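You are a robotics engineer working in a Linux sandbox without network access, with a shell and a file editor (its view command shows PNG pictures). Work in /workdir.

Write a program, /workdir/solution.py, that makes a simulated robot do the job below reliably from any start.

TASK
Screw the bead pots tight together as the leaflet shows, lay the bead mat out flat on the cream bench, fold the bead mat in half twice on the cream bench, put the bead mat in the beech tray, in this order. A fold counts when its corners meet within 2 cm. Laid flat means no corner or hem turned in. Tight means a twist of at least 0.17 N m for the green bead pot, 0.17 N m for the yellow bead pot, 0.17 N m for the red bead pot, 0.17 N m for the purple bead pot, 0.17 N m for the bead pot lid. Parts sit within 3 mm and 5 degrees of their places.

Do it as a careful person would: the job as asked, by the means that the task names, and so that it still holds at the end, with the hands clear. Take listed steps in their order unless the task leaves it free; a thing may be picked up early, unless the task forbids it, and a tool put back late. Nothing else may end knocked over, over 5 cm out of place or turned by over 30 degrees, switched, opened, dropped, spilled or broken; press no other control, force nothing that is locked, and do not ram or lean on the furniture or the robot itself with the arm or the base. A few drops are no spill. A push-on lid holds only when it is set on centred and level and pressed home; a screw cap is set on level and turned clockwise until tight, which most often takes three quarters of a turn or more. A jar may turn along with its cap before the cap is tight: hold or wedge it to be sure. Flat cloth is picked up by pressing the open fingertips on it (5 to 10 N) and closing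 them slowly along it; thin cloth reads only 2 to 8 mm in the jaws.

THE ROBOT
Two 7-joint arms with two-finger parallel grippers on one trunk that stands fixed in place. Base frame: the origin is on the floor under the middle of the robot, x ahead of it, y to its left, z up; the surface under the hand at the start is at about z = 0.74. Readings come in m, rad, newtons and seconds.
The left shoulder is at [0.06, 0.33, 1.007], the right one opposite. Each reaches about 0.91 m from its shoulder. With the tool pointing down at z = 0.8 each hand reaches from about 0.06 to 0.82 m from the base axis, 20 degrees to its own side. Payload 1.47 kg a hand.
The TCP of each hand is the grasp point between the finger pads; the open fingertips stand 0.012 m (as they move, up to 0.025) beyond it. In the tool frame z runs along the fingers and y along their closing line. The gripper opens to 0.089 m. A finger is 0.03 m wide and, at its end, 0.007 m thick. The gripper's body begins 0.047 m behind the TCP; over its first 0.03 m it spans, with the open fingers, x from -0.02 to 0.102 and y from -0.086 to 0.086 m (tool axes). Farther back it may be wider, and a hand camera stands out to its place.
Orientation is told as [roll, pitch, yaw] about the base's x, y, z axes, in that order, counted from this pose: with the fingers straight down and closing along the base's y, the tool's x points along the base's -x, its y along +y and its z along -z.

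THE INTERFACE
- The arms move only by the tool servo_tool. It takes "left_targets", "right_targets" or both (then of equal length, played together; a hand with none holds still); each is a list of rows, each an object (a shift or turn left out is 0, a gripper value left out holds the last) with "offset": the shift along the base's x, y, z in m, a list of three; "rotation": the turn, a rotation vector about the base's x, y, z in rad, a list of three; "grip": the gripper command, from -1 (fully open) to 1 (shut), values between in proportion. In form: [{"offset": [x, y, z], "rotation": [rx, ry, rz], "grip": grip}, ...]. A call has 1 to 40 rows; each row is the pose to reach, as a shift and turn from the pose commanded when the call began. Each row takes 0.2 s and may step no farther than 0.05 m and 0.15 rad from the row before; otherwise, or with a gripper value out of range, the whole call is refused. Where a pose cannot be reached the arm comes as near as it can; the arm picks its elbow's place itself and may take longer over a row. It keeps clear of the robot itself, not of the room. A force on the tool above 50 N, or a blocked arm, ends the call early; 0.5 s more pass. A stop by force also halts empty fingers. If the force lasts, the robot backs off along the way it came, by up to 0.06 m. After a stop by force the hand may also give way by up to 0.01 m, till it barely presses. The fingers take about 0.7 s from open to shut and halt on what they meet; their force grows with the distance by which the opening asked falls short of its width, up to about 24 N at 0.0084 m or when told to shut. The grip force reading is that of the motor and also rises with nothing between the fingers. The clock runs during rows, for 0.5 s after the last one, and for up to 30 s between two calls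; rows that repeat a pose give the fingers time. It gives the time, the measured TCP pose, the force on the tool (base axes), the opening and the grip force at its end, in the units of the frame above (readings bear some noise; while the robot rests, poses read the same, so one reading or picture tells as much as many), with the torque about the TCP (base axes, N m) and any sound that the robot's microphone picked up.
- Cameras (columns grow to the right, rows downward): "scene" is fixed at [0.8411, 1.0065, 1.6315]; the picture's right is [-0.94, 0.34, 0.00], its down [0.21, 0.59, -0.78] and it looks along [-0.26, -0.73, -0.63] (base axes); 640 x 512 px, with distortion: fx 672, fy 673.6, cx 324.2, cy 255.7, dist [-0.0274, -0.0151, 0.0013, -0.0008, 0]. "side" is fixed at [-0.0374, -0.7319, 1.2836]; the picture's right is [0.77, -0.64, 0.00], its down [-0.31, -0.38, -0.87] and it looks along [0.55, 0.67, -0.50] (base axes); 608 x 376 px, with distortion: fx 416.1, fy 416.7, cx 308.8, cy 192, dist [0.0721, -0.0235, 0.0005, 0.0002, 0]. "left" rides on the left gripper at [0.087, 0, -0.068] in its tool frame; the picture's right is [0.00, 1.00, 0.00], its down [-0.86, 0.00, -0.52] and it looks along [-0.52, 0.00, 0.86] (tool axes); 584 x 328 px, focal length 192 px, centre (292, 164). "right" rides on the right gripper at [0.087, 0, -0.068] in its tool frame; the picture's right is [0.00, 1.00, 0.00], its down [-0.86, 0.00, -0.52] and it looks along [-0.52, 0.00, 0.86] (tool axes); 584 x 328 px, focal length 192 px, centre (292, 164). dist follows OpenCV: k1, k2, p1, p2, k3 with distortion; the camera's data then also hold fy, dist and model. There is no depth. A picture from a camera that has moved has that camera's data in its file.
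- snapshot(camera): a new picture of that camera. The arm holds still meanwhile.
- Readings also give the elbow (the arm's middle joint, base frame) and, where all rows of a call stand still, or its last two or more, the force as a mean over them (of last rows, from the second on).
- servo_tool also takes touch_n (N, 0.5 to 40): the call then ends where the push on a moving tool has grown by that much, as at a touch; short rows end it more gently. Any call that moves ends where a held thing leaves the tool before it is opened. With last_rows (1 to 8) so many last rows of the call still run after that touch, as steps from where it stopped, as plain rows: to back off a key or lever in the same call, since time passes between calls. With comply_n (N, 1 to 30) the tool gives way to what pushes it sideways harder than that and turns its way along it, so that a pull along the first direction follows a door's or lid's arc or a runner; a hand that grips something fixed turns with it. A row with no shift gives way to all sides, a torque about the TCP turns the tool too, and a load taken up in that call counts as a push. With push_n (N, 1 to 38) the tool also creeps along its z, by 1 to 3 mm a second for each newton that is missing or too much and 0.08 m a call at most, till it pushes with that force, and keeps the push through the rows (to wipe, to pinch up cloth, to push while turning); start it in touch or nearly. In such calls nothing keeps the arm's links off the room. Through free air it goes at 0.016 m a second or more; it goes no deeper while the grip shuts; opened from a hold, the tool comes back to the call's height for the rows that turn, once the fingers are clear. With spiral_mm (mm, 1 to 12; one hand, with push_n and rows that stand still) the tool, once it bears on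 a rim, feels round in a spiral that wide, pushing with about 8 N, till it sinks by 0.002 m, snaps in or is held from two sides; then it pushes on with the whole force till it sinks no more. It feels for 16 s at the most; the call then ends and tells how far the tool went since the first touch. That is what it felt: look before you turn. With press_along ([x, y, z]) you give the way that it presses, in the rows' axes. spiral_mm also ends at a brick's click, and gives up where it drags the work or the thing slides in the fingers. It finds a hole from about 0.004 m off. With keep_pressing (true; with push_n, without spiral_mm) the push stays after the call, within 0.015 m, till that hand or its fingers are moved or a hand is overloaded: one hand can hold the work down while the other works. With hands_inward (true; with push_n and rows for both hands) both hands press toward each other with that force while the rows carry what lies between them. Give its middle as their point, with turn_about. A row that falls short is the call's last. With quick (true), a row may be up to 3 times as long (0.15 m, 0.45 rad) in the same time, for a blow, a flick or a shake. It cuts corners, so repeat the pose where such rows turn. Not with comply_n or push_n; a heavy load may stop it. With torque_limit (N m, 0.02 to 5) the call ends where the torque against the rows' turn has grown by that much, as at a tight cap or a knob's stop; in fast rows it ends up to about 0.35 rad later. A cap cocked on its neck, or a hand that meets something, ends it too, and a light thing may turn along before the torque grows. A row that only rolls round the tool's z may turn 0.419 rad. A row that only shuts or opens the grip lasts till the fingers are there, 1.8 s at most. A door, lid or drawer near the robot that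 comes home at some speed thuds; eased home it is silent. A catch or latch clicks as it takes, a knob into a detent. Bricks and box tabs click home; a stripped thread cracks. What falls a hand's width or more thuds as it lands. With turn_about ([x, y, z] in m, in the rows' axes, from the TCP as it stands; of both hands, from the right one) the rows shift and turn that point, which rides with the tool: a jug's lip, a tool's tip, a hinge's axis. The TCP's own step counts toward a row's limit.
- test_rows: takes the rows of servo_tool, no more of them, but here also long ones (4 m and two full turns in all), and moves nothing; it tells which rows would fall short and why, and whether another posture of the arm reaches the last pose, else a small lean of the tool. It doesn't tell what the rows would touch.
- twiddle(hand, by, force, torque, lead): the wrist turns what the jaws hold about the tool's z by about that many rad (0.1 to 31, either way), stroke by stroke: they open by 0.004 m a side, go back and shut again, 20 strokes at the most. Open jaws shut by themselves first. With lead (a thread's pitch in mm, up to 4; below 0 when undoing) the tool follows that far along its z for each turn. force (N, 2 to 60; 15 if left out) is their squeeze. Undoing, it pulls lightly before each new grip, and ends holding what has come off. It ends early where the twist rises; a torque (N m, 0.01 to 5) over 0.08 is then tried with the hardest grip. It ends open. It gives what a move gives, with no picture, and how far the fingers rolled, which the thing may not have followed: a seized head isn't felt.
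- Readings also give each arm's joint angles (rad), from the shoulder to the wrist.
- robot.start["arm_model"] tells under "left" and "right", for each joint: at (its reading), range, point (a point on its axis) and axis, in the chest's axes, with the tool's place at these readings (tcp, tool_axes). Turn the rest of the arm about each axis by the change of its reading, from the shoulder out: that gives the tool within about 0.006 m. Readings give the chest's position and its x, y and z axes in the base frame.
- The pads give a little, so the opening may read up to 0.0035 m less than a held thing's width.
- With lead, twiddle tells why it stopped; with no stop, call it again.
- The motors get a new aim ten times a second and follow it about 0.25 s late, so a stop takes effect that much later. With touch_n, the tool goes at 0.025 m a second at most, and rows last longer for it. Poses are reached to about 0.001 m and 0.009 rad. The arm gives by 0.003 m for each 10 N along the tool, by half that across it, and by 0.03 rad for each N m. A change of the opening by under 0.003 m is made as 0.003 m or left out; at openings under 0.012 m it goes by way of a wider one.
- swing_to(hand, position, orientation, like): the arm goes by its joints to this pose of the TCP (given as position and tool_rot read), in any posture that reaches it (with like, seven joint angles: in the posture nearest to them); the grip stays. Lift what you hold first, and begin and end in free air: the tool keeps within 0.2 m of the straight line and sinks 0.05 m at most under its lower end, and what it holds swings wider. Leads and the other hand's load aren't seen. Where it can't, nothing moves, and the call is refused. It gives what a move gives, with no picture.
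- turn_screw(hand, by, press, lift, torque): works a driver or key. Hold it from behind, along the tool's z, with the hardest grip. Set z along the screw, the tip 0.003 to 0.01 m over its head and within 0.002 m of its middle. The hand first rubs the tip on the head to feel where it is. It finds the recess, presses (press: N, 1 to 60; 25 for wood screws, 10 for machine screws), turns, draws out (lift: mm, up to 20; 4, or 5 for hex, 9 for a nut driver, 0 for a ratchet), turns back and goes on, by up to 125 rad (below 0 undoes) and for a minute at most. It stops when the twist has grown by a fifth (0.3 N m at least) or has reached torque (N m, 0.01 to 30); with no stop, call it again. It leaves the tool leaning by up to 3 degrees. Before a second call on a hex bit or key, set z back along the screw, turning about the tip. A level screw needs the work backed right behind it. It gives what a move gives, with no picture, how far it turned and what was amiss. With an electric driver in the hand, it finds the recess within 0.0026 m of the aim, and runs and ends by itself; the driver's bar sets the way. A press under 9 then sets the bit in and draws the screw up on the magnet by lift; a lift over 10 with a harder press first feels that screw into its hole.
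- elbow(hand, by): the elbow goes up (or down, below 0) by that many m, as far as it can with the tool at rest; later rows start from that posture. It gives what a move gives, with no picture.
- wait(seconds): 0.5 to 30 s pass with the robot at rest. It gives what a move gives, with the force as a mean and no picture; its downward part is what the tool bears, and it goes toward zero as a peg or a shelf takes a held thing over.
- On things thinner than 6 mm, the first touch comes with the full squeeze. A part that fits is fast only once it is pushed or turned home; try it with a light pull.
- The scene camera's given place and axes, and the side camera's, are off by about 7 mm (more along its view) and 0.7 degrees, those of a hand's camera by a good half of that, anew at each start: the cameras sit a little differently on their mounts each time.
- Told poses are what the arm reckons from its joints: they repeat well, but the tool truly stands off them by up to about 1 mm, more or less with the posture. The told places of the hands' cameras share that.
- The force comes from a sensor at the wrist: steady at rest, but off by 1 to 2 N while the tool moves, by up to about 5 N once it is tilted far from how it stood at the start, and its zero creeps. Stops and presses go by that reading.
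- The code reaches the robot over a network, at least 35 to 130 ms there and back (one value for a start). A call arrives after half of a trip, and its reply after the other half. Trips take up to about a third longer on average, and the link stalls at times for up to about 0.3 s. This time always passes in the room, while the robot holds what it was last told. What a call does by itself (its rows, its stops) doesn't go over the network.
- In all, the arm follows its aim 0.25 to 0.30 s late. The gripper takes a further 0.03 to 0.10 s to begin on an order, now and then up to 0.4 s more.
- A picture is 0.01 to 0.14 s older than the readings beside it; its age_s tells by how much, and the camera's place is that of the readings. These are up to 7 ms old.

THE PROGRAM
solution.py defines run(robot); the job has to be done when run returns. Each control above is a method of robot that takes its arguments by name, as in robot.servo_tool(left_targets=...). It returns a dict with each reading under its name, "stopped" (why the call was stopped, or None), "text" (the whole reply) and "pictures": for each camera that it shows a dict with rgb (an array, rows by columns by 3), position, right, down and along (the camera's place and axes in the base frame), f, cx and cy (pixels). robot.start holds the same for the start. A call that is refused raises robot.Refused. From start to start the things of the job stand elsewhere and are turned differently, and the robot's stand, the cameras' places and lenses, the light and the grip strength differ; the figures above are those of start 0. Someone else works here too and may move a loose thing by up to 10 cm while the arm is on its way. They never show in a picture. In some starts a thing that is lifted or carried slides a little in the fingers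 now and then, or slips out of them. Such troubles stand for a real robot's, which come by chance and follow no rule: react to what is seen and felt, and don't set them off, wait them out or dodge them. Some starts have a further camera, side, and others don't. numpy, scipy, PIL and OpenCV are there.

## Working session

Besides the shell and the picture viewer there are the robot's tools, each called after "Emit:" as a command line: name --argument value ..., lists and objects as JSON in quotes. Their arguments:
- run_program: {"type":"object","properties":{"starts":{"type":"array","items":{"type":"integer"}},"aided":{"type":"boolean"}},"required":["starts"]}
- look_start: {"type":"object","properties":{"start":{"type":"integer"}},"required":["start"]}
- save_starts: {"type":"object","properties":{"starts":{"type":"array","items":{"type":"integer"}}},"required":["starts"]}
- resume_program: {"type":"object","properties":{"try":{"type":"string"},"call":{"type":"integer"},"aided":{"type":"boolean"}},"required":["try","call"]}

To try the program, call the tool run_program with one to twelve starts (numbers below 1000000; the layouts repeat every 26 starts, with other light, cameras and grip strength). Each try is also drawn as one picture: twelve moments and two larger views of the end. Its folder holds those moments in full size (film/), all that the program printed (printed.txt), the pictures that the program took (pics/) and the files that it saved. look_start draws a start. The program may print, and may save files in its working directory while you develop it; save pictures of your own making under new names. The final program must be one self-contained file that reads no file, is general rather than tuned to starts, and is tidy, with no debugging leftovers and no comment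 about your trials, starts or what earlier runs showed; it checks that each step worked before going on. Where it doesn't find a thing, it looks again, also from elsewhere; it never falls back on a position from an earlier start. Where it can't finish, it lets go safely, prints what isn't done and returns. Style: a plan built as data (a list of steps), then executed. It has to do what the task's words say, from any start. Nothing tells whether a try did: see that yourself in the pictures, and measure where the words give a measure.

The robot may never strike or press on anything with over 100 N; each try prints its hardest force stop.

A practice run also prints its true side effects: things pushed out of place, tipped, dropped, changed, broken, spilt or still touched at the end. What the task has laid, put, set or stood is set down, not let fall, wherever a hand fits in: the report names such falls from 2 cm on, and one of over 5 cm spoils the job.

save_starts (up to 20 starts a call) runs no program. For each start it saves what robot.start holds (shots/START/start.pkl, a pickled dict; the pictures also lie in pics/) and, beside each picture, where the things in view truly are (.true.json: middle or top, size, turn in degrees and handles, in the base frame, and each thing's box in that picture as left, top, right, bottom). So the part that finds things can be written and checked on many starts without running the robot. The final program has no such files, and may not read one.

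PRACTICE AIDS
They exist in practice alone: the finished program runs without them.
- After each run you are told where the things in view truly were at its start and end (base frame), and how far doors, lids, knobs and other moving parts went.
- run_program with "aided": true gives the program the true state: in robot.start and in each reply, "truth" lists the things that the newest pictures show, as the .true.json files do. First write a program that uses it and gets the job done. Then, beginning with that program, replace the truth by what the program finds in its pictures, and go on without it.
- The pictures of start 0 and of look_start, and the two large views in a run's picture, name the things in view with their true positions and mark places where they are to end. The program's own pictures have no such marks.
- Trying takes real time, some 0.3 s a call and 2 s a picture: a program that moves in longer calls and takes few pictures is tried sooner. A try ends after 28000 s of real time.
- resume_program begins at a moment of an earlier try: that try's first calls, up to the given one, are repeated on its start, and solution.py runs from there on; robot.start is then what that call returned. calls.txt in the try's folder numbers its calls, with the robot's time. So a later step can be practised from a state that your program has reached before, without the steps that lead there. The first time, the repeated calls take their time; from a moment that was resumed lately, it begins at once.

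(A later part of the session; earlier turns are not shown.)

```bash
cd /workdir/dev; cat src/70_cloth.py; cat src/60_pots.py
```

```text
# ---------------------------------------------------------------- handling the mat

DRAG_HEIGHT = 0.031
ALONG_X, ALONG_Y = np.eye(2)


@dataclass(frozen=True)
class Pinch:
    """Where the fingers meet and which way they open; if it is one-sided, only the finger ahead moves."""
    xy: np.ndarray
    across: np.ndarray
    width: float = 0.04
    one_sided: bool = False

    @property
    def slide(self):
        """The hand's shift for each unit by which the jaws open."""
        return self.across / 2 * self.one_sided


def bring_hands(worker, poses):
    """Brings one or both hands to their poses through free air; a hand that is in the way goes first."""
    arms = worker.arms
    for side in sorted(poses, key=lambda side: -dist(poses[side].at, arms.at(other_side(side)))):
        other = other_side(side)
        if dist(poses[side].at[:2], arms.at(other)[:2]) < 0.2 and not pinching(worker, other) and (
                other not in poses or dist(poses[other].at, arms.at(other)) > 0.01):
            worker.rest(other)
        worker.travel(side, poses[side], settle=0)


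def look_down(worker, spots, height=0.25):
    """Views of the bench from above, {side: place to look at}."""
    poses = {}
    for side, xy in spots.items():
        pose = Pose(above((max(xy[0] + 0.07, 0.22 + 0.8 * height), xy[1]), height), 0.0, 0.4, 0.0)
        while not reaches(side, pose):
            pose = pose.over(pose.at[:2] + 0.02 * unit(SHOULDER[side][:2] - pose.at[:2]), pitch=pose.pitch * 0.85)
        poses[side] = replace(pose, yaw=float(np.clip(0.0, *yaw_range(side, pose.at))))
    bring_hands(worker, poses)
    worker.arms.follow({side: [pose] for side, pose in poses.items()}, settle=1)
    return [worker.look(side) for side in spots]


def outline_of_mat(worker, views, height=0.002):
    scene = worker.scene
    shape = Shape(views, Grid(scene.bench.low - 0.04, scene.bench.high - (0.06, 0.0), 0.002), height)
    if shape.found:
        scene.note_mat(shape.grid.value(shape.mask, scene.grid.points) > 0.5)
    show(worker, views, shape)  # dev
    return shape


def see_mat(worker, height=0.002):
    """Looks at the mat with both hands empty, from more places till all of it is seen."""
    scene, views = worker.scene, []
    for forward, aside in ((0.0, 0.0), (-0.06, 0.06), (0.05, -0.06), (0.0, 0.35), (0.0, -0.35)):
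        x, y = scene.mat_at + (forward, aside)
        sides = [side for side in SIDES if OUTWARD[side] * y > -0.22]
        views += look_down(worker, {side: (x, y + OUTWARD[side] * 0.13 * (len(sides) - 1)) for side in sides})
        shape = outline_of_mat(worker, views, height)
        if shape.whole or (shape.found and scene.bench.outside(shape.rim).max() > 0):
            break
    if not shape.found:
        raise Trouble("the bead mat is nowhere to be seen")
    return shape


def pinching(worker, side):
    return side in worker.pinches and 0.0006 < worker.arms.opening(side) < 0.022


def touch_poses(worker, spots, width, margin=REACH_MARGIN, dip=0.0):
    """Poses with the fingertips just over the bench, {side: (place, way in which the jaws open)}, that have room.

    With a dip, the hand is rolled by that angle, so that the finger ahead is the lower one.
    """
    def options(side, xy, across):
        for yaw in yaws_like(side, xy, heading(across) + math.pi / 2, math.pi):
            pose = leaned(side, Pose(above(xy, tip_length(width) + 0.004), yaw, width=width), margin)
            yield replace(pose, roll=dip * (square_to(across) @ toward(yaw))) if dip else pose

    def cost(poses):
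        balls = {side: hand_balls([pose], width)[0] for side, pose in poses.items()}
        gap = min(worker.scene.gap(own[own[:, 3] > 0.01]).min() for own in balls.values())
        balls = {side: balls.get(side, worker.balls(side)) for side in SIDES}
        return (100 * max(0.02 - gap, 0) + 100 * max(0.04 - apart(*balls.values()).min(), 0)
                + 0.1 * sum(abs(pose.yaw - OUTWARD[side] * (math.pi if dip else 1.2)) for side, pose in poses.items()))

    choices = itertools.product(*(options(side, *spot) for side, spot in spots.items()))
    return min((dict(zip(spots, poses)) for poses in choices), key=cost)


def touch_down(worker, poses):
    """Lowers the hands to their poses, or till they bear on the mat."""
    arms = worker.arms
    bring_hands(worker, {side: pose.raised(0.07) for side, pose in poses.items()})
    arms.follow({side: [pose.raised(0.025)] for side, pose in poses.items()}, step=0.025, settle=1)
    if any(dist(arms.at(side), pose.raised(0.025).at) > 0.012 for side, pose in poses.items()):
        raise Setback("a hand cannot get at the bead mat")
    arms.follow({side: [pose] for side, pose in poses.items()}, step=0.005, settle=1, touch_n=12)


def work_jaws(arms, slides, widths, force):
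    """Presses the fingertips on and takes the jaws through some openings, while each hand slides along."""
    arms.call("servo_tool", push_n=force, **{
        f"{side}_targets": [{}] * 4 + [{"grip": grip_value(width), "offset": [*(slide * (width - widths[0])), 0.0]}
                                       for width in (*widths[1:], widths[-1])] for side, slide in slides.items()})


def pinch(worker, pinches, dip=0.0):
    """Pinches the mat, {side: Pinch}; a hand that comes up empty tries once more, wider and harder."""
    arms = worker.arms
    for wider in (0.0, 0.015):
        empty = {side: grip for side, grip in pinches.items() if not pinching(worker, side)}
        if empty:
            width = min(max(grip.width for grip in empty.values()) + wider, FULL_OPENING)
            touch_down(worker, touch_poses(worker, {side: (grip.xy + grip.slide * width, grip.across)
                                                    for side, grip in empty.items()}, width, dip=dip))
            work_jaws(arms, {side: grip.slide for side, grip in empty.items()}, np.linspace(width, 0, 8 + 4 * (width > 0.06)),
                      10 if wider else 8)
            worker.pinches.update(empty)
            arms.follow({side: [arms.pose(side).raised(0.012)] for side in empty}, step=0.012)
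            note("pinched", {side: (arms.opening(side), round(arms.pose(side).height, 4)) for side in empty})  # dev
    if not all(pinching(worker, side) for side in pinches):
        raise Setback("the bead mat could not be pinched")


def move_mat(worker, paths, step=0.03, settle=0, upright=True):
    """Takes the pinching hands through lists of poses."""
    stopped = worker.arms.persist(paths, step, settle, upright)
    if not all(pinching(worker, side) for side in paths):
        raise Setback("the bead mat slipped from the fingers")
    if stopped:
        raise Setback("a hand could not follow its way with the bead mat")


def turned_yaw(side, xy, yaw):
    """The yaw in the wrist's range that is the same as a yaw, or nearest to it."""
    low, high = yaw_range(side, xy)
    return float(np.clip((low + high) / 2 + wrap(yaw - (low + high) / 2), low - 0.15, high + 0.15))


def hang_by_one(worker, side, xy, height, turn):
    """Lifts the mat with one hand and lets it hang over a place, turned by an angle."""
    pose = worker.arms.pose(side)
    lifted = pose.over(pose.at, height)
    move_mat(worker, {side: [lifted, lifted.over(xy, yaw=turned_yaw(side, xy, pose.yaw + turn))]}, settle=3)


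def hands_line(arms):
    """The middle between the hands, the heading from the right one to the left one, and their distance."""
    left, right = (arms.at(side)[:2] for side in SIDES)
    return (left + right) / 2, math.pi / 2 + wrap(heading(left - right) - math.pi / 2), dist(left, right)


def swing(worker, stations, span=None, step=0.03, settle=0, right_higher=0.0):
    """Takes both pinching hands through stations: (x and y of their middle, heading of their line, height)."""
    poses = {side: worker.arms.pose(side) for side in SIDES}
    middle, angle, now = hands_line(worker.arms)
    stations = np.array([(*middle, angle, poses["left"].height), *stations])
    stations = np.concatenate([np.linspace(a, b, 2 + int(abs(b[2] - a[2]) / 0.3))[1:] for a, b in zip(stations, stations[1:])])
    move_mat(worker, {side: [Pose(above((x, y) + OUTWARD[side] * (span or now) / 2 * toward(turned), height),
                                  pose.yaw + turned - angle).raised(right_higher * (side == "right"))
                             for x, y, turned, height in stations]
                      for side, pose in poses.items()}, step, settle)


def draw_taut(worker, longest, tension):
    """Moves the pinching hands apart till the mat pulls."""
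    arms = worker.arms
    poses = {side: arms.pose(side) for side in SIDES}
    _, angle, span = hands_line(arms)
    way = toward(angle)

    def pull():
        return (arms.read("right", "ft_force") - arms.read("left", "ft_force"))[:2] @ way

    arms.rows("left", [{}] * 3)
    loose, gain, pulls = pull(), 0.0, []
    while span + gain < longest and pull() - loose < tension:
        gain += 0.005 * tension
        move_mat(worker, {side: [pose.over(pose.at[:2] + OUTWARD[side] * gain / 2 * way)]
                          for side, pose in poses.items()}, settle=2)
        pulls.append(round(float(pull() - loose), 1))  # dev
    note("span", span + gain, pulls[-4:], len(pulls), mat_state(True))  # dev


def hang_by_two(worker, ahead, height, slack=0.0):
    """Lifts the mat with both hands and hangs it along the bench's edge, so far ahead of it."""
    middle, angle, span = hands_line(worker.arms)
    place = (worker.scene.bench.low[0] + ahead, mat_line(worker.scene))
    swing(worker, [(*middle, angle, height * 0.9), (*place, math.pi / 2, height)], span - slack, settle=1)


def draw_along(worker, stations):
    """Draws the mat that both hands hold through stations: (distance ahead of the bench's edge, height)."""
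    scene = worker.scene
    edge, y = scene.bench.low[0], mat_line(scene)
    swing(worker, [(edge + ahead, y, math.pi / 2, height) for ahead, height in stations], step=0.022, settle=1)
    worker.trailing = ALONG_X * np.sign(stations[-2][0] - stations[-1][0])
    scene.mat_at = np.array([edge + stations[-1][0], y]) + 0.1 * worker.trailing
    note("laid", mat_state(True))  # dev


def release(worker, sides):
    """Opens the fingers where they are and lifts them clear."""
    arms = worker.arms
    arms.call("servo_tool", **{f"{side}_targets": [{"grip": grip_value(0.035)}] for side in sides})
    arms.follow({side: [arms.pose(side).raised(0.07)] for side in sides}, step=0.03)
    for side in sides:
        del worker.pinches[side]


def lay_down(worker, side, end, way, run):
    """Lowers the mat that hangs from one hand while moving along a way, so that it trails behind."""
    pose = worker.arms.pose(side)
    stations = ((run, pose.height - 0.015), (run - 0.12, pose.height - 0.055), (0.04, DRAG_HEIGHT + 0.008), (0.0, DRAG_HEIGHT))
    note("hung", mat_state(True))  # dev
    move_mat(worker, {side: [pose.over(end - way * back, height) for back, height in stations]}, step=0.025, settle=1)
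    worker.scene.mat_at = end - way * pose.height / 2
    note("laid", mat_state(True))  # dev


def spread_out(worker, sides):
    """Lets go by opening the fingertips on the bench, which draws the pleat out again."""
    arms, slides = worker.arms, {}
    for side in sides:
        across = toward(arms.pose(side).yaw + math.pi / 2)
        outward = np.sign(across @ (arms.at(side) - arms.at(other_side(side)))[:2])
        slides[side] = outward * across / 2 * worker.pinches.pop(side).one_sided
    arms.follow({side: [arms.pose(side).over(arms.at(side), tip_length(0) + 0.003)] for side in sides}, step=0.01)
    work_jaws(arms, slides, np.linspace(0, 0.05, 7), 5)
    arms.follow({side: [arms.pose(side).raised(0.08)] for side in sides}, step=0.03)


def slip_off(worker, way, wipe):
    """Lets go of a fold; the trailing finger stays where it is, then wipes the pleat over."""
    arms, width = worker.arms, 0.027
    rows = [{"grip": grip_value(width * share), "offset": [*(way * width / 2 * share), 0.0]} for share in (0.33, 0.66, 1, 1)]
    rows += [{"offset": [*(way * (width / 2 + wipe * share)), rise]}
             for share, rise in ((0.33, 0.002), (0.66, 0.004), (1, 0.008), (1, 0.04), (1, 0.075))]
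    arms.call("servo_tool", **{f"{side}_targets": rows for side in worker.pinches})
    worker.pinches.clear()


def abandon_mat(worker):
    """Brings what a hand still holds of the mat over the bench, lowers it, lets go and lifts the hands clear."""
    arms, scene = worker.arms, worker.scene
    keeper = next((side for side in SIDES if pinching(worker, side) and arms.pose(side).height > 0.07), None)
    for side in set(worker.pinches) - {keeper}:
        release(worker, [side])
    if keeper:
        pose, outward = arms.pose(keeper), OUTWARD[keeper] * ALONG_Y
        scene.mat_at = np.array([scene.bench.low[0] + 0.17, mat_line(scene)])
        worker.rest(other_side(keeper))
        stations = (pose.at, 0.4), (scene.mat_at - 0.1 * outward, 0.4), (scene.mat_at + 0.2 * outward, 0.05)
        arms.persist({keeper: [pose.over(*station) for station in stations]}, step=0.025)
        release(worker, [keeper])
    for side in SIDES:
        if arms.pose(side).height < 0.1:
            arms.go(side, arms.pose(side).over(arms.at(side), 0.12))


def stroke(worker, strokes, width=0.0, force=4):
    """Presses the fingertips on the mat, abreast if they are open, and draws them along, {side: (start, shift)}."""
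    arms = worker.arms
    touch_down(worker, touch_poses(worker, {side: (start, square_to(shift) if width else shift)
                                            for side, (start, shift) in strokes.items()}, width, 0.04))
    arms.call("servo_tool", push_n=force, **{
        f"{side}_targets": [{}] * 5 + [{"offset": [*(share * shift), 0.0]} for share in np.linspace(0, 1, 7)]
        for side, (_, shift) in strokes.items()})
    arms.follow({side: [arms.pose(side).raised(0.07)] for side in strokes}, step=0.03)


# ---------------------------------------------------------------- the bead pots

NECK, POT_WEIGHT = 0.003, 0.56
SEATING_TWIST, TIGHT_TWIST = 0.07, 0.33
LID_DEPTH, POT_DEPTH, TOWER_DEPTH, TOWER_LIFT = 0.010, 0.023, 0.030, 0.05
HOLDER = Pose(above((0.0, 0.0), TOWER_LIFT + 0.006), math.radians(-100), math.radians(78), FULL_OPENING)


def grip_depth(scene, part):
    """How far down from its top the fingertips hold a part, or the tower."""
    return LID_DEPTH if part is LID else TOWER_DEPTH if scene.top_of(part)[0] is LID else POT_DEPTH


def hang_of(scene, part, pitch=0.0):
    """How far under the TCP the foot of a held part, or of the tower, is."""
    tips = tip_length(2 * POT_RADIUS) * math.cos(pitch) + 0.015 * abs(math.sin(pitch))
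    return scene.height(part) - grip_depth(scene, part) + tips


def grasps(worker, part, sides, pitches=(0.0,), liked=None):
    """The grasps that have room around a part, as (cost, side, pose), the best first."""
    scene, found = worker.scene, []
    xy = scene.places[part]
    for side in sides:
< truncated lines 300-320 >
...     if part not in scene.places:
            worker.search(part)
        if not (found := choices()):
            return None
        _, side, pose = found[0]
        worker.rest(other_side(side))
        worker.travel(side, pose.raised(0.06))
        xy = worker.locate(side, part)
        note("hover", part.name, side, round(pose.yaw, 2), pose.pitch, pose.width, xy, off(part, xy))  # dev
        if xy is None:
            worker.search(part)
            continue
        pose = pose.over(xy)
        if dist(xy, arms.at(side)[:2]) > 0.015 or scene.gap(hand_balls([pose], pose.width), part).min() < 0.003:
            continue
        arms.go(side, pose.raised(grip_depth(scene, part) + 0.008), settle=1)
        xy = None if arms.go(side, pose, step=0.01, touch_n=8) else worker.locate(side, part, close=True)
        note("down", xy, off(part, xy), arms.now["stopped"])  # dev
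        if xy is not None and dist(xy, pose.at[:2]) < 0.007:
            arms.go_exactly(side, pose.over(xy))
            if abs(arms.grip(side, 0.0) - 2 * POT_RADIUS) < 0.004:
                worker.hang[side] = arms.pose(side).height
                worker.moved(part)
                return side
            arms.grip(side, pose.width)
        arms.go(side, arms.pose(side).raised(0.06))
    raise Trouble(f"the {part.name} could not be taken")


def holds(worker, side):
    return worker.hang[side] > 0 and worker.arms.opening(side) > 2 * POT_RADIUS - 0.005


def let_go(worker, side, width=0.07):
    arms = worker.arms
    arms.ease(side)
    arms.grip(side, width)
    worker.hang[side] = 0.0
    arms.go(side, arms.pose(side).raised(0.055))


def carry(worker, side, part, goal):
    """Carries what a hand holds to a pose; if it is lost on the way, its likely place is noted."""
    arms = worker.arms
    stopped = worker.travel(side, goal)
    if holds(worker, side):
        return not stopped
    note("lost", part.name, arms.at(side), stopped)  # dev
    worker.hang[side] = 0.0
    worker.moved(part, arms.at(side))
    arms.go(side, arms.pose(side).raised(0.05, width=FULL_OPENING))
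    worker.search(part)
    return False


def put_down(worker, side, part, xy):
    """Sets what a hand holds on the bench; returns whether it got there."""
    arms = worker.arms
    pose, hang = arms.pose(side), worker.hang[side]
    low, high = yaw_range(side, xy)
    poses = [pose.over(xy, hang + 0.012, yaw=yaw) for yaw in np.linspace(low, high, 23)]
    gaps = worker.scene.gap(hand_balls([pose.raised(-0.012) for pose in poses], 0.07)).min(1)
    costs = [200 * max(0.025 - gap, 0) + 0.3 * abs(goal.yaw - pose.yaw) + 99 * (not reaches(side, goal))
             for goal, gap in zip(poses, gaps)]
    if not carry(worker, side, part, poses[np.argmin(costs)]) and not holds(worker, side):
        return False
    arms.go(side, arms.pose(side).raised(-0.024), step=0.004, touch_n=3)
    worker.moved(part, arms.at(side))
    let_go(worker, side)
    return dist(worker.scene.places[part], xy) < 0.02


def upright_reach(side, xy, margin=0.025):
    """Whether a hand reaches a place (or places) with its fingers down, from the bench to over the tower."""
    return np.minimum(*(spare_reach(side, above(xy, height)) for height in (0.03, 0.22))) > margin


def hands_for(xy):
    return [side for side in SIDES if upright_reach(side, xy, REACH_MARGIN)]


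def free_place(scene, part, side, site, near):
    """A place with room, in the reach of this hand and of one that reaches the tower's site."""
    points = scene.grid.points
    served = np.any([upright_reach(hand, points) for hand in hands_for(site)], axis=0)
    away = np.linalg.norm(points - site, axis=-1)
    score = (np.minimum(scene.room(points, part), 0.06) + np.minimum(away, 0.14)
             - 0.05 * np.linalg.norm(points - near, axis=-1) - ~(served & upright_reach(side, points)))
    return scene.grid.best(score)[0]


def shift(worker, part, site):
    """Moves a part that is hard to get at, or in the way, to an open place."""
    side = pick(worker, part, lambda: grasps(worker, part, SIDES, (0.0, 0.35, -0.35, 0.6, 0.8, 1.0)))
    if side is None:
        raise Trouble(f"no hand can get at the {part.name}")
    put_down(worker, side, part, free_place(worker.scene, part, side, site, worker.arms.at(side)[:2]))


def choose_site(scene):
    """Where the tower is built: with room for the turning hand, and in reach along with the parts."""
    points, blue = scene.grid.points, scene.places[BLUE]
    reach = {side: upright_reach(side, points, 0.035) for side in SIDES}
    fixed = np.min([scene.leaflet.outside(points) - 0.10, scene.tray.outside(points) - 0.05, scene.from_mat - 0.06,
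                    -scene.bench.outside(points) - 0.07, points[..., 0] - 0.32], axis=0)
    cost = 100 * np.maximum(-fixed, 0) + 50 * ~reach["left"] + 0.6 * (np.linalg.norm(points - blue, axis=-1) > 0.004)
    for part, xy in scene.places.items():
        away = np.linalg.norm(points - xy, axis=-1)
        served = np.any([reach[side] & (spare_reach(side, above(xy, 0.03)) > 0.02) for side in SIDES], axis=0)
        cost += 1.2 * ~served + 0.3 * away
        if part is not BLUE:
            cost += 1.5 * (away < room_needed(part)) + 8 * np.maximum(0.14 - away, 0)
    return scene.grid.best(-cost)[0]


def room_needed(part):
    """How far from the tower a part must stand to be fetched when its turn comes."""
    return (0.0, 0.075, 0.085, 0.10, 0.105, 0.105)[TOWER.index(part)]


def stand_base(worker):
    """Clears a site for the tower and stands the lowest pot on it."""
    scene = worker.scene
    site = choose_site(scene)
    note("site", site, {p.name[:3]: round(dist(xy, site), 3) for p, xy in scene.places.items()})  # dev
    for _ in range(12):
        near = [part for part in TOWER[1:] if dist(scene.places[part], site) < room_needed(part) - 0.005]
        if near:
            shift(worker, near[0], site)
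        elif dist(scene.places[BLUE], site) < 0.012:
            return
        elif side := pick(worker, BLUE, lambda: grasps(worker, BLUE, hands_for(site))):
            put_down(worker, side, BLUE, site)
        else:
            shift(worker, BLUE, site)
    raise Trouble("no site could be cleared for the tower")


def screwing_yaw(side, xy):
    """The yaw from which a hand can turn farthest clockwise."""
    return yaw_range(side, xy)[1] - 0.1


def line_up(worker, side, part):
    """Brings the held part exactly over the tower; returns whether it did."""
    arms, scene = worker.arms, worker.scene
    hang = worker.hang[side]
    for _ in range(6):
        xy = scene.places[BLUE]
        if side not in hands_for(xy):
            return False
        over = Pose(above(xy, scene.height(BLUE) + hang + 0.016), screwing_yaw(side, xy))
        if dist(arms.at(side), over.at) > 0.012 and not carry(worker, side, part, over):
            return False
        xy = worker.locate(side, BLUE, close=True)
        held, contrast = Outline(worker.look(side), [part], arms.at(side)[:2], arms.pose(side).height - hang).fit(0.006)
        note("line up", xy, off(BLUE, xy), "held", (held - arms.at(side)[:2]) * 1000, off(part, held), contrast)  # dev
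        slid = (held - arms.at(side)[:2]) @ toward(over.yaw)
        if xy is None or contrast < 0.12 or abs(slid) > 0.003 or not holds(worker, side):
            return False
        if dist(xy, held) < 0.012:
            arms.go_exactly(side, over.over(xy - slid * toward(over.yaw)).raised(-0.009))
            return True
    return False


def turn_on(worker, side):
    """Sets the held part on the tower's neck and turns it till it is seated; returns whether it went in."""
    arms, scene = worker.arms, worker.scene
    foot = scene.top_of(BLUE)[1]
    hang, start = worker.hang[side], arms.pose(side)
    arms.go(side, start.raised(-0.018), step=0.003, touch_n=3)
    arms.rows(side, [{}] * 4, push_n=10)
    first = arms.pose(side).height
    note("set on", round(first - hang - foot, 4), arms.read(side, "ft_force"), state())  # dev
    if not holds(worker, side) or abs(first - hang - foot - POT_PITCH - NECK) > 0.005:
        return False
    arms.roll({side: -4.5}, push_n=10)
    note("turned", round(first - arms.pose(side).height, 4), arms.read(side, "ft_force"), arms.read(side, "ft_torque"), state())  # dev
    for _ in range(3):
        arms.ease(side)
        arms.grip(side, 0.062)
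        arms.roll({side: 2.8})
        arms.go_exactly(side, arms.pose(side).over(start.at, first - 0.001, pitch=0.0, roll=0.0))
        empty = arms.weigh(side)
        arms.grip(side, 0.0)
        arms.rows(side, [{}] * 3, push_n=12)
        stopped = arms.roll({side: -2.8}, step=0.3, push_n=12, torque_limit=SEATING_TWIST)
        note("turned", round(first - arms.pose(side).height, 4), arms.read(side, "ft_force"), arms.read(side, "ft_torque"), round(arms.pose(side).yaw - start.yaw, 2), stopped, state())  # dev
        if stopped:
            break
    seated = arms.pose(side).over(arms.at(side), first - NECK)
    arms.go(side, seated.raised(0.007), step=0.004)
    gain = arms.weigh(side) - empty - POT_WEIGHT
    note("weigh", gain, gain / len(scene.stack))  # dev
    if gain < 0.5 * POT_WEIGHT * len(scene.stack):
        return False
    arms.go(side, seated.raised(-0.004), step=0.003, touch_n=2)
    return True


def screw_on(worker, part):
    """Fetches a part and screws it on top of the tower."""
    arms, scene = worker.arms, worker.scene
    for _ in range(6):
        side = pick(worker, part, lambda: grasps(worker, part, hands_for(scene.places[BLUE]),
                                                 liked=lambda hand: screwing_yaw(hand, scene.places[BLUE])))
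        if side is None:
            shift(worker, part, scene.places[BLUE])
        elif line_up(worker, side, part) and turn_on(worker, side):
            scene.stack.append(part)
            worker.moved(BLUE, arms.at(side))
            let_go(worker, side)
            return
        elif holds(worker, side):
            arms.go(side, arms.pose(side).raised(0.012))
            put_down(worker, side, part, free_place(scene, part, side, scene.places[BLUE], scene.places[BLUE]))
            worker.search(BLUE)
    raise Trouble(f"the {part.name} would not go on")


def holder_poses(xy):
    """Where the right hand waits beside the tower, and where it holds the lowest pot."""
    back = toward(HOLDER.yaw)
    return [HOLDER.over(xy + back * distance) for distance in (0.085, 0.011)]


def tightening_place(scene, near):
    grid = Grid(scene.bench.low + 0.07, scene.bench.high - 0.07, 0.02)
    places = grid.points.reshape(-1, 2)
    places = places[(spare_reach("left", above(places, 0.22)) > 0.03) & (places[:, 0] > 0.34) & (places[:, 1] < 0.42)]

    def cost(xy):
        poses = holder_poses(xy)
        balls = np.concatenate([hand_balls(poses, FULL_OPENING).reshape(-1, 4), [(*above(xy, 0.02), 0.04)],
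                                [(*above(xy, 0.2), 0.11)]])
        gap = min(scene.gap(balls, BLUE).min(), scene.mat_gap(balls).min())
        return (100 * max(0.02 - gap, 0) + 9 * (not reaches("right", *poses)) + dist(xy, near)
                + 2 * dist(xy, (0.47, 0.02)))

    return min(places, key=cost)


def tighten(worker):
    """One hand holds the lowest pot while the other twists the lid, which tightens every joint between them."""
    arms, scene = worker.arms, worker.scene
    for _ in range(5):
        if "left" not in hands_for(scene.places[BLUE]):
            shift(worker, BLUE, np.array([0.45, 0.1]))
        place = tightening_place(scene, scene.places[BLUE])
        square = yaws_like("left", place, HOLDER.yaw)[-1]
        if not pick(worker, BLUE, lambda: grasps(worker, BLUE, ["left"], liked=lambda hand: square + 0.9)):
            continue
        standing = Pose(above(place, worker.hang["left"]), square + 0.9)
        waiting, holding = holder_poses(place)
        if carry(worker, "left", BLUE, standing.raised(0.008)):
            arms.go("left", standing.raised(-0.012), step=0.004, touch_n=3)
            worker.travel("right", waiting.raised(0.1))
            arms.go("right", waiting, step=0.025)
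            arms.go("left", standing.over(place, arms.pose("left").height + TOWER_LIFT), step=0.012, settle=1)
            tight = holds(worker, "left") and twist_held(worker, holding, standing.raised(TOWER_LIFT), square - 0.8)
            arms.go("right", waiting, step=0.02)
            if holds(worker, "left"):
                arms.go("left", standing.raised(0.012), step=0.012)
            worker.rest("right")
            if holds(worker, "left"):
                put_down(worker, "left", BLUE, parking_place(scene) if tight else place)
            else:
                worker.hang["left"] = 0.0
                worker.search(BLUE)
            if tight:
                return
    raise Trouble("the tower could not be tightened")


def regrip(arms, side, pose):
    arms.grip(side, 0.062)
    arms.roll({side: pose.yaw - arms.pose(side).yaw})
    arms.go_exactly(side, pose)
    arms.grip(side, 0.0)


def twist_held(worker, holding, lifted, last_yaw):
    """Shuts the right hand on the lifted tower and twists the lid with the left; returns whether it is tight."""
    arms, twist = worker.arms, 0.0
    if arms.go("right", holding, step=0.015, settle=1, touch_n=10):
        return False
    slack = arms.read("left", "ft_torque")[2]
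    if abs(arms.grip("right", 0.0) - 2 * POT_RADIUS) < 0.004:
        note("holding", arms.read("left", "ft_force"), arms.read("right", "ft_force"), slack, arms.read("right", "elbow"), state())  # dev
        for turn in range(30):
            if turn == 0 or arms.pose("left").yaw < last_yaw:
                regrip(arms, "left", lifted.raised(TOWER_DEPTH - LID_DEPTH))
            arms.roll({"left": -0.3 if twist < 0.25 else -0.15}, step=0.075, settle=1)
            twist = arms.read("left", "ft_torque")[2] - slack
            note("twist", round(twist, 3), round(arms.pose("left").yaw - last_yaw, 2), arms.read("right", "ft_torque"), state())  # dev
            if twist > TIGHT_TWIST or any(abs(arms.opening(side) - 2 * POT_RADIUS) > 0.004 for side in SIDES):
                break
        regrip(arms, "left", lifted)
    arms.grip("right", FULL_OPENING)
    return twist > TIGHT_TWIST


def parking_place(scene):
    """Where the finished tower is farthest from the work on the mat."""
    points, near, line = scene.grid.points, scene.bench.low[0], mat_line(scene)
    work = [Box(np.array([near + 0.18, line - 0.2]), np.array([0.40, 0.84])),
            Box(np.array([near + 0.1, line + 0.2]), np.array([0.26, 0.44]))]
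    score = (np.min([np.minimum(box.outside(points), 0.22) for box in work] + [scene.from_mat], axis=0)
             + 3 * np.minimum(scene.room(points, BLUE), 0.06) - ~upright_reach("left", points))
    return scene.grid.best(score)[0]


def mat_line(scene):
    """The y about which the mat is laid out: as near straight ahead as the tray allows."""
    return max(0.0, scene.tray.corners[:, 1].max() + 0.23)
```

```bash
cd /workdir/dev; sed -n '/folding the mat and putting it away/,$p' /tmp/src_067/80_mat.py; cat x/bed.py x/c4.py x/b4.py; cat ex.sh fl.sh; cat src/35_shape.py
```

```text
# ---------------------------------------------------------------- folding the mat and putting it away

OVERHANG, FROM_HEM, SCOOP_TILT = 0.032, 0.048, 0.98


def see_tray(worker):
    """Looks at the tray from above, from more places if it is not where it was."""
    scene, views = worker.scene, []
    for aside in (0.0, 0.12, -0.12):
        views += look_down(worker, {"right": scene.tray.centre + aside * ALONG_Y})
        if tray := find_tray(views, scene.bench, scene.tray):
            note("tray", tray.centre, round(tray.yaw, 3), DEV["truth"].get("beech tray", {}).get("centre"), DEV["truth"].get("beech tray", {}).get("yaw"))  # dev
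            scene.tray = tray
            return tray
    raise Trouble("the tray is nowhere to be seen")


def left_rim(tray):
    """The middle of the tray's left rim, and the way that leads out of the tray over it."""
    out, depth = max(((toward(tray.yaw + turn * math.pi / 2), tray.size[turn % 2]) for turn in range(4)),
                     key=lambda option: option[0][1])
    return tray.centre + out * depth / 2, out


def strip_place(scene):
    """Where the middle of the first fold is to lie, and the way along it from the tray."""
    rim, out = left_rim(scene.tray)
    along = unit(out + ALONG_Y)
    slide = np.clip(scene.bench.low[0] + 0.17 - (rim + 0.14 * along)[0], -0.05, 0.05)
    middle = rim - slide * square_to(out) + (MAT_LONG / 2 - OVERHANG) * along
    return middle - (MAT_SHORT / 4 - 0.01) * square_to(along), along


def check_fold(shape, size):
    """Layers that miss each other make the outline larger than the packet, or dent it."""
    over = shape.box.size - size
    note("folded?", (over * 1000).round(1), round(shape.share, 3), round(shape.dents * 1000), layers(), "GAP", gaps())  # dev
    if over.max() > 0.016 or over.min() < -0.022 or shape.dents > 0.016:
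        raise Setback("the corners of the fold do not meet")


def lopsided(worker, side):
    """How much more of the mat lies beyond a hand that pinches its middle line than before it."""
    arms, view = worker.arms, worker.look(side)
    inward = unit(arms.at(other_side(side)) - arms.at(side))[:2]
    depths, spans = np.meshgrid(np.arange(0.01, 0.06, 0.01), np.arange(0.06, 0.16, 0.001), indexing="ij")
    beyond, before = (view.sample(mat_share(view), above(arms.at(side)[:2] + depths[..., None] * inward + sign * spans[..., None]
                                                         * square_to(inward) * OUTWARD[side], 0.002)) > 0.5 for sign in (1, -1))
    return 0.001 * np.median(beyond.sum(1) - before.sum(1))


def fold_lengthwise(worker):
    """Lifts the mat by its middle line, so that the halves hang together, and lays it with one end on the tray's rim."""
    see_tray(worker)
    near_left, near_right, far_right, far_left = see_mat(worker).corners
    name_layers(far_left, near_left, near_right, far_right)  # dev
    ends = {"left": (near_left + far_left) / 2, "right": (near_right + far_right) / 2}
    along = unit(ends["left"] - ends["right"])
    pinch(worker, {side: Pinch(end - 0.02 * OUTWARD[side] * along + 0.0015 * square_to(along), square_to(along))
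                   for side, end in ends.items()})
    misses = [lopsided(worker, side) for side in SIDES]
    note("lopsided", np.array(misses) * 1000, true_flanks(worker))  # dev
    if max(map(abs, misses)) > 0.012:
        raise Setback("the bead mat was not taken by its middle")
    lay_strip(worker)
    check_fold(see_mat(worker), (MAT_LONG + 0.005, MAT_SHORT / 2 + 0.005))


def lay_strip(worker):
    """Lowers the doubled mat beside the bench and draws it over the edge to its place."""
    scene = worker.scene
    end, along = strip_place(scene)
    way, angle = -square_to(along), heading(along)
    start = end - way * (end[0] - scene.bench.low[0] + 0.045) / way[0]
    middle, first_angle, _ = hands_line(worker.arms)
    swing(worker, [(*middle, first_angle, 0.18), (*start, math.pi / 2, 0.19), (*start, math.pi / 2, 0.1)], settle=1)
    note("hung", layers(True))  # dev
    swing(worker, [(*(start + 0.1 * way), angle, DRAG_HEIGHT + 0.012), (*end, angle, DRAG_HEIGHT)],
          step=0.022, settle=1, right_higher=TRAY_HEIGHT + 0.003)
    note("drawn", layers(True))  # dev
    slip_off(worker, way, 0.02)
    scene.mat_at, worker.trailing = end - 0.05 * way, unit(ALONG_Y - ALONG_X)


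def scoop_pose(side, tip, height, way, width, tilt=SCOOP_TILT):
    """A hand with its fingers slanting down along a way and its lower fingertip at a place.

    A tilt below zero turns the hand over, so that the fingers slant the other way.
    """
    pose = Pose(np.zeros(3), wrap(heading(way) - math.pi / 2) + OUTWARD[side] * math.pi, width=width, roll=-tilt)
    _, across, along = pose.axes.T
    return replace(pose, at=above(tip, height) - tip_length(width) * along + width / 2 * across * np.sign(across[2]))


def scoop(worker, side, tip, way, depth, heights):
    """Pushes the lower fingertip so deep under an edge of the mat, and shuts the jaws while it rises."""
    arms, width = worker.arms, 0.05
    start = scoop_pose(side, tip - (depth + 0.015) * way, heights[0], way, width)
    worker.rest(other_side(side))
    bring_hands(worker, {side: start.raised(0.08)})
    if arms.go(side, start, step=0.02, settle=1) or arms.go(side, start.over(start.at[:2] + (depth + 0.015) * way), step=0.008, settle=1):
        raise Setback("a hand cannot get at the edge of the bead mat")
    closeup(worker, side)  # dev
    arms.go(side, *(scoop_pose(side, tip, height, way, opening)
                    for height, opening in np.linspace((heights[0], width), (heights[1], 0.0), 5)[1:]), settle=3)
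    worker.pinches[side] = Pinch(tip, way)
    note("scooped", side, arms.opening(side), arms.read(side, "ft_force"), mat_state(True), DEV["truth"].get("beech tray", {}).get("centre"))  # dev
    if not pinching(worker, side):
        raise Setback("the edge of the bead mat could not be taken")


def drawn_off(pose):
    """Where a slanting hand stands once it has left the edge that it held."""
    return pose.over(pose.at[:2] - 0.032 * unit(pose.axes[:2, 2]), pose.height + 0.037)


def slanted(side, tip, height, way, tilt):
    """A shut hand that slants as much as its reach allows, up to a tilt."""
    poses = [scoop_pose(side, tip, height, way, 0.0, less) for less in np.linspace(tilt, math.copysign(0.15, tilt), 14)]
    return next((pose for pose in poses if reaches(side, pose, drawn_off(pose))), poses[-1])


def draw_off(worker, side, width):
    """Opens a slanting hand a little and draws it off the mat."""
    arms = worker.arms
    pose = arms.pose(side)
    back = drawn_off(pose)
    arms.go(side, pose.raised(0.003, width=width / 2), pose.raised(0.005, width=width), settle=1)
    arms.go(side, back, back.raised(0.05, roll=pose.roll * 0.6), leaned(side, back.raised(0.1, roll=0.0)), step=0.02)
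    worker.pinches.clear()


def fold_across(worker):
    """Takes both layers of the end that lies on the tray's rim and turns them over, like a page, on to the other end."""
    scene = worker.scene
    strip = see_mat(worker)
    near_left, near_right, _, far_left = strip.corners
    rim, out = left_rim(scene.tray)
    along = toward(strip.box.yaw)
    raised = Shape(look_down(worker, {"right": near_right + 0.05 * ALONG_X}, 0.16), Grid.around(rim, 0.16, 0.002), 0.024).rim
    near_right, far_right = (raised[np.argmax(raised @ (sign * square_to(along) - along))] for sign in (1, -1))
    edge = near_right + FROM_HEM * unit(far_right - near_right)
    depth = ((rim - edge) @ out - F2["from_rim"]) / (along @ out)
    if not -0.005 < depth < 0.04:
        raise Setback("the end of the bead mat does not lie on the tray's rim")
    tip, goal = edge + depth * along, near_left + FROM_HEM * unit(far_left - near_left)
    note("end", near_right, far_right, "depth", depth, "held", MAT_LONG - dist(tip, goal), mat_state())  # dev
    goal = goal - (MAT_LONG - dist(tip, goal) + F2["extra"]) * along
    side = "right" if reaches("right", slanted("right", goal, 0.02, along, -0.8)) else "left"
    last = slanted(side, goal, 0.02, along, -0.8).roll
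    scoop(worker, side, tip, along, depth, (0.0135, 0.03))
    turn = [scoop_pose(side, tip + (goal - tip) * (1 - math.cos(math.pi * share)) / 2,
                       0.03 - 0.011 * share + 0.115 * math.sin(math.pi * share), along, 0.0,
                       SCOOP_TILT - (SCOOP_TILT + last) * share) for share in np.linspace(0.1, 1, 10)]
    move_mat(worker, {side: [worker.arms.pose(side).raised(0.012), *turn]}, step=0.02, settle=1, upright=False)
    note("turned", last, mat_state(True))  # dev
    draw_off(worker, side, 0.016)
    scene.mat_at = goal - 0.06 * along
    check_fold(see_mat(worker), (MAT_LONG / 2, MAT_SHORT / 2))


def put_in_tray(worker):
    """Takes the packet by its fold and draws it over the tray's rim, so that its layers trail together."""
    tray = see_tray(worker)
    packet, depth = see_mat(worker).box, 0.015
    along, (_, out) = toward(packet.yaw), left_rim(tray)
    tip = packet.place((depth - packet.size[0] / 2, 0.0))
    scoop(worker, "right", tip, along, depth, (0.0075, 0.0135))
    end = tray.centre - (MAT_LONG / 4 - depth + 0.002) * out + square_to(out) * np.clip(tray.centre[0] - 0.52, 0, 0.03)
    stations = ((tip - 0.04 * along, 0.075, along, SCOOP_TILT), (end + 0.19 * out, 0.075, out, SCOOP_TILT),
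                (end + 0.09 * out, 0.075, out, SCOOP_TILT), (end + 0.02 * out, 0.045, out, 0.9), (end, 0.024, out, 0.8))
    move_mat(worker, {"right": [slanted("right", *station) for station in stations]},
             step=0.018, settle=1, upright=False)
    note("laid", worker.arms.read("right", "ft_force"), mat_state(True))  # dev
    draw_off(worker, "right", 0.02)
    worker.scene.mat_at = tray.centre
    shape = see_mat(worker, TRAY_FLOOR + 0.004)
    note("in tray", tray.outside(shape.rim).max())  # dev
    check_fold(shape, (MAT_LONG / 2, MAT_SHORT / 2))
    if tray.outside(shape.rim).max() > 0:
        raise Setback("the bead mat hangs over the tray's rim")


F2 = dict(from_rim=0.011, extra=0.0)
def clear_pots(w):
    """test bed only: sets the pots along the bench's ends, by the truth"""
    a, s = w.arms, w.scene
    w.landmarks.clear(); w.sightings.clear()
    for part in TOWER: s.places[part] = np.array(DEV["truth"][part.name]["centre"][:2])
    for part in sorted(TOWER, key=lambda p: s.places[p][0]) + [None] + list(TOWER):
        if part is None: w.rest("left"); w.rest("right"); DEV["robot"].snapshot(camera="scene"); continue
        if abs(DEV["truth"][part.name]["centre"][1] - s.bench.centre[1]) > .49: continue
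        for attempt in range(2):
            DEV["robot"].snapshot(camera="scene") if attempt else None
            xy = s.places[part] = np.array(DEV["truth"][part.name]["centre"][:2])
            found = grasps(w, part, SIDES, (0.0, 0.35, 0.6, -0.35, 0.8, 1.0))
            if not found: break
            _, side, pose = found[0]
            if dist(xy, a.at(other_side(side))[:2]) < .35: w.rest(other_side(side))
            w.travel(side, pose.raised(.05), settle=0); a.go(side, pose, step=.02)
            if abs(a.grip(side, 0.0) - .05) > .005:
                a.grip(side, .075); a.go(side, pose.raised(.06)); continue
            w.moved(part)
            pts = s.grid.points
            score = OUTWARD[side] * pts[..., 1] + .35 * pts[..., 0] - 5 * (s.room(pts) < .033) - 5 * ~upright_reach(side, pts)
            to = s.grid.best(score)[0]
            pose = replace(pose, width=None)
            goal = Pose(above(to, hang_of(s, part)), min(yaws_like(side, to, math.pi / 2, math.pi), key=lambda y: abs(y - pose.yaw)))
            a.go(side, pose.raised(.09), goal.raised(.09), goal.raised(.003), step=.045); a.grip(side, .056); a.go(side, goal.raised(.08))
            w.moved(part, to); break
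def bed(robot):
    w = Worker(robot); survey(w); clear_pots(w); note("STEP lay"); return w
def resumed(robot):
    w = bare_worker(robot)
    for part in TOWER:
        if part.name in DEV["truth"] and len(w.scene.stack) == 1: w.scene.places[part] = np.array(DEV["truth"][part.name]["centre"][:2])
    return w
def check_fold(shape, size):
    over = shape.box.size - size
    note("folded?", (over * 1000).round(1), round(shape.share, 3), round(shape.dents * 1000), layers(), "GAP", gaps())
    DEV["shape"] = shape
    if gaps() > 55: raise Setback("gross")
def close_views(w, tag, floor):
    box = DEV["shape"].box; along = toward(box.yaw); views = []
    side = "right" if tag.startswith("tray") else "left"
    w.rest(other_side(side))
    for at in (0.085, 0.16):
        xy = box.centre + at * along
        views += look_down(w, {side: xy + (0.02, 0)}, 0.11)
    keep_views(w, tag, views, floor)
def drag(w):
    c = layer_corners(); box = DEV["shape"].box; along = toward(box.yaw)
    d = ((c[0] + c[1] - c[2] - c[3]) / 2)[:2] @ along
    if d < 0.008: return
    stroke(w, {"right": (box.centre + (0.04 - d) * along, (d + 0.002) * along)}, 0.06, 3)
    shape = see_mat(w, 0.009); note("dragged", round(d * 1000), layers(), "GAP", gaps()); DEV["shape"] = shape
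    close_views(w, "tray2", .005)
def _fold(w): fold_across(w); close_views(w, "bench", 0.)
def _put(w): put_in_tray(w); close_views(w, "tray", .005)
PLAN[-2] = replace(PLAN[-2], action=_fold); PLAN[-1] = replace(PLAN[-1], action=_put)
def MAIN(robot):
    DEV["cap"] = 900
    w = bed(robot); k = int(abs(DEV["truth"]["beech tray"]["centre"][0]) * 1000) % 2
    while True:
        F2["comply"] = dict(comply_n=2) if k % 2 else {}; note("VARIANT", F2); k += 1
        carry_out(w, PLAN[-4:])
#!/bin/bash
# ex.sh 'python statement': a resumed experiment
cd /workdir/dev; printf 'def MAIN(robot):\n    w = resumed(robot)\n    %s\n' "$1" > x/e5.py; python3 build.py x/lib.py x/bed.py x/f.py x/c4.py x/g.py x/e5.py
#!/bin/bash
# fl.sh RUN regex: the chosen notes of every start, tersely
for d in $(ls -d /workdir/runs/$1_start* | sort -V); do echo "== ${d##*start}"; grep -hE "$2" $d/log.txt | sed -E 's/^\[([0-9]+) [0-9]+s\] /\1 /; s/\[\[[-0-9]+,[-0-9]+,[-0-9]+\],\[[-0-9]+,[-0-9]+,[-0-9]+\]\]//; s/, /,/g; s/ +/ /g; s/\.0\b//g' | cut -c1-${3:-110}; done
# ---------------------------------------------------------------- the mat's outline

@dataclass(frozen=True)
class Tip:
    """A corner of the mat's outline, with the two ways in which the outline leaves it."""
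    xy: np.ndarray
    arms: np.ndarray

    @property
    def inward(self):
        return unit(self.arms.sum(0))

    @property
    def angle(self):
        return math.acos(np.clip(self.arms[0] @ self.arms[1], -1, 1))

    def arms_toward(self, xy):
        """The arms, that one first which points more nearly at a place."""
        return self.arms[np.argsort(-self.arms @ (xy - self.xy))]


class Shape:
    """The mat's outline on the bench, from the cells that it covers in every view."""

    def __init__(self, views, grid, height=0.002):
        points = above(grid.points, height)
        share = np.min([np.where(view.sample(view.clear, points) > 0.99, view.sample(mat_share(view), points), np.inf)
                        for view in views], axis=0)
        self.grid, self.unseen = grid, np.isinf(share)
        covered = cv2.GaussianBlur(np.where(self.unseen, 0, share).astype(np.float32), (0, 0), 0.7) > 0.5
        self.mask = ndimage.binary_fill_holes(largest_patch(covered))
        self.share = self.mask.sum() * grid.cell ** 2 / (MAT_LONG * MAT_SHORT)
        contours = cv2.findContours(self.mask.astype(np.uint8), cv2.RETR_EXTERNAL, cv2.CHAIN_APPROX_NONE)[0]
        self.rim = grid.place(contours[0][:, 0, ::-1]) if contours else np.zeros((1, 2))

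    @property
    def found(self):
        return self.share > 0.1

    @property
    def whole(self):
        """Whether the views show the mat and all of its rim."""
        return self.found and (ndimage.binary_dilation(self.mask, iterations=2) & self.unseen).sum() < 12

    @property
    def centre(self):
        return self.grid.points[self.mask].mean(0)

    @property
    def box(self):
        """The least rectangle about the outline; its longer side comes first and points to the left."""
        centre, size, degrees = cv2.minAreaRect(self.rim.astype(np.float32))
        return Box(np.array(centre), np.sort(size)[::-1], math.radians(degrees + 90 * (size[1] > size[0])) % math.pi)

    @property
    def corners(self):
        """The outermost points toward the box's corners: near left, near right, far right and far left."""
        local = self.box.local(self.rim)
        return self.rim[[np.argmax(local @ signs) for signs in ((1, 1), (-1, 1), (-1, -1), (1, -1))]]

    @property
    def lacks(self):
        """By how much the sides are shorter than the mat's: near, right, far and left."""
        return np.tile((MAT_LONG, MAT_SHORT), 2) - np.linalg.norm(self.corners - np.roll(self.corners, -1, 0), axis=1)

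    @property
    def dents(self):
        """How far the outline strays from the straight lines between its corners."""
        quad = self.corners.astype(np.float32)
        return max(abs(cv2.pointPolygonTest(quad, tuple(point), True)) for point in self.rim)

    @property
    def blunt(self):
        """Which of the corners are not sharp, as one is that is turned in."""
        sharp = self.tips(widest=1.95)
        return np.array([not any(dist(tip.xy, corner) < 0.01 for tip in sharp) for corner in self.corners])

    def tips(self, span=0.03, widest=2.3):
        """The outline's corners, the sharpest first."""
        count = round(span / self.grid.cell / 1.1)
        ahead, behind = (np.roll(self.rim, shift, 0) - self.rim for shift in (-count, count))
        angles = (np.arctan2(*behind.T[::-1]) - np.arctan2(*ahead.T[::-1])) % math.tau
        if cv2.contourArea(self.rim.astype(np.float32), oriented=True) < 0:
            angles = math.tau - angles
        angles = ndimage.gaussian_filter1d(angles, 1.0, mode="wrap")
        sharpest = (angles == ndimage.minimum_filter1d(angles, 2 * count - 1, mode="wrap")) & (angles < widest)
        return [Tip(self.rim[i], np.array([unit(ahead[i]), unit(behind[i])]))
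                for i in sorted(np.flatnonzero(sharpest), key=lambda i: angles[i])]


def largest_patch(mask):
    labels, count = ndimage.label(mask)
    return labels == 1 + np.argmax(np.bincount(labels.ravel(), minlength=2)[1:]) if count else mask
```

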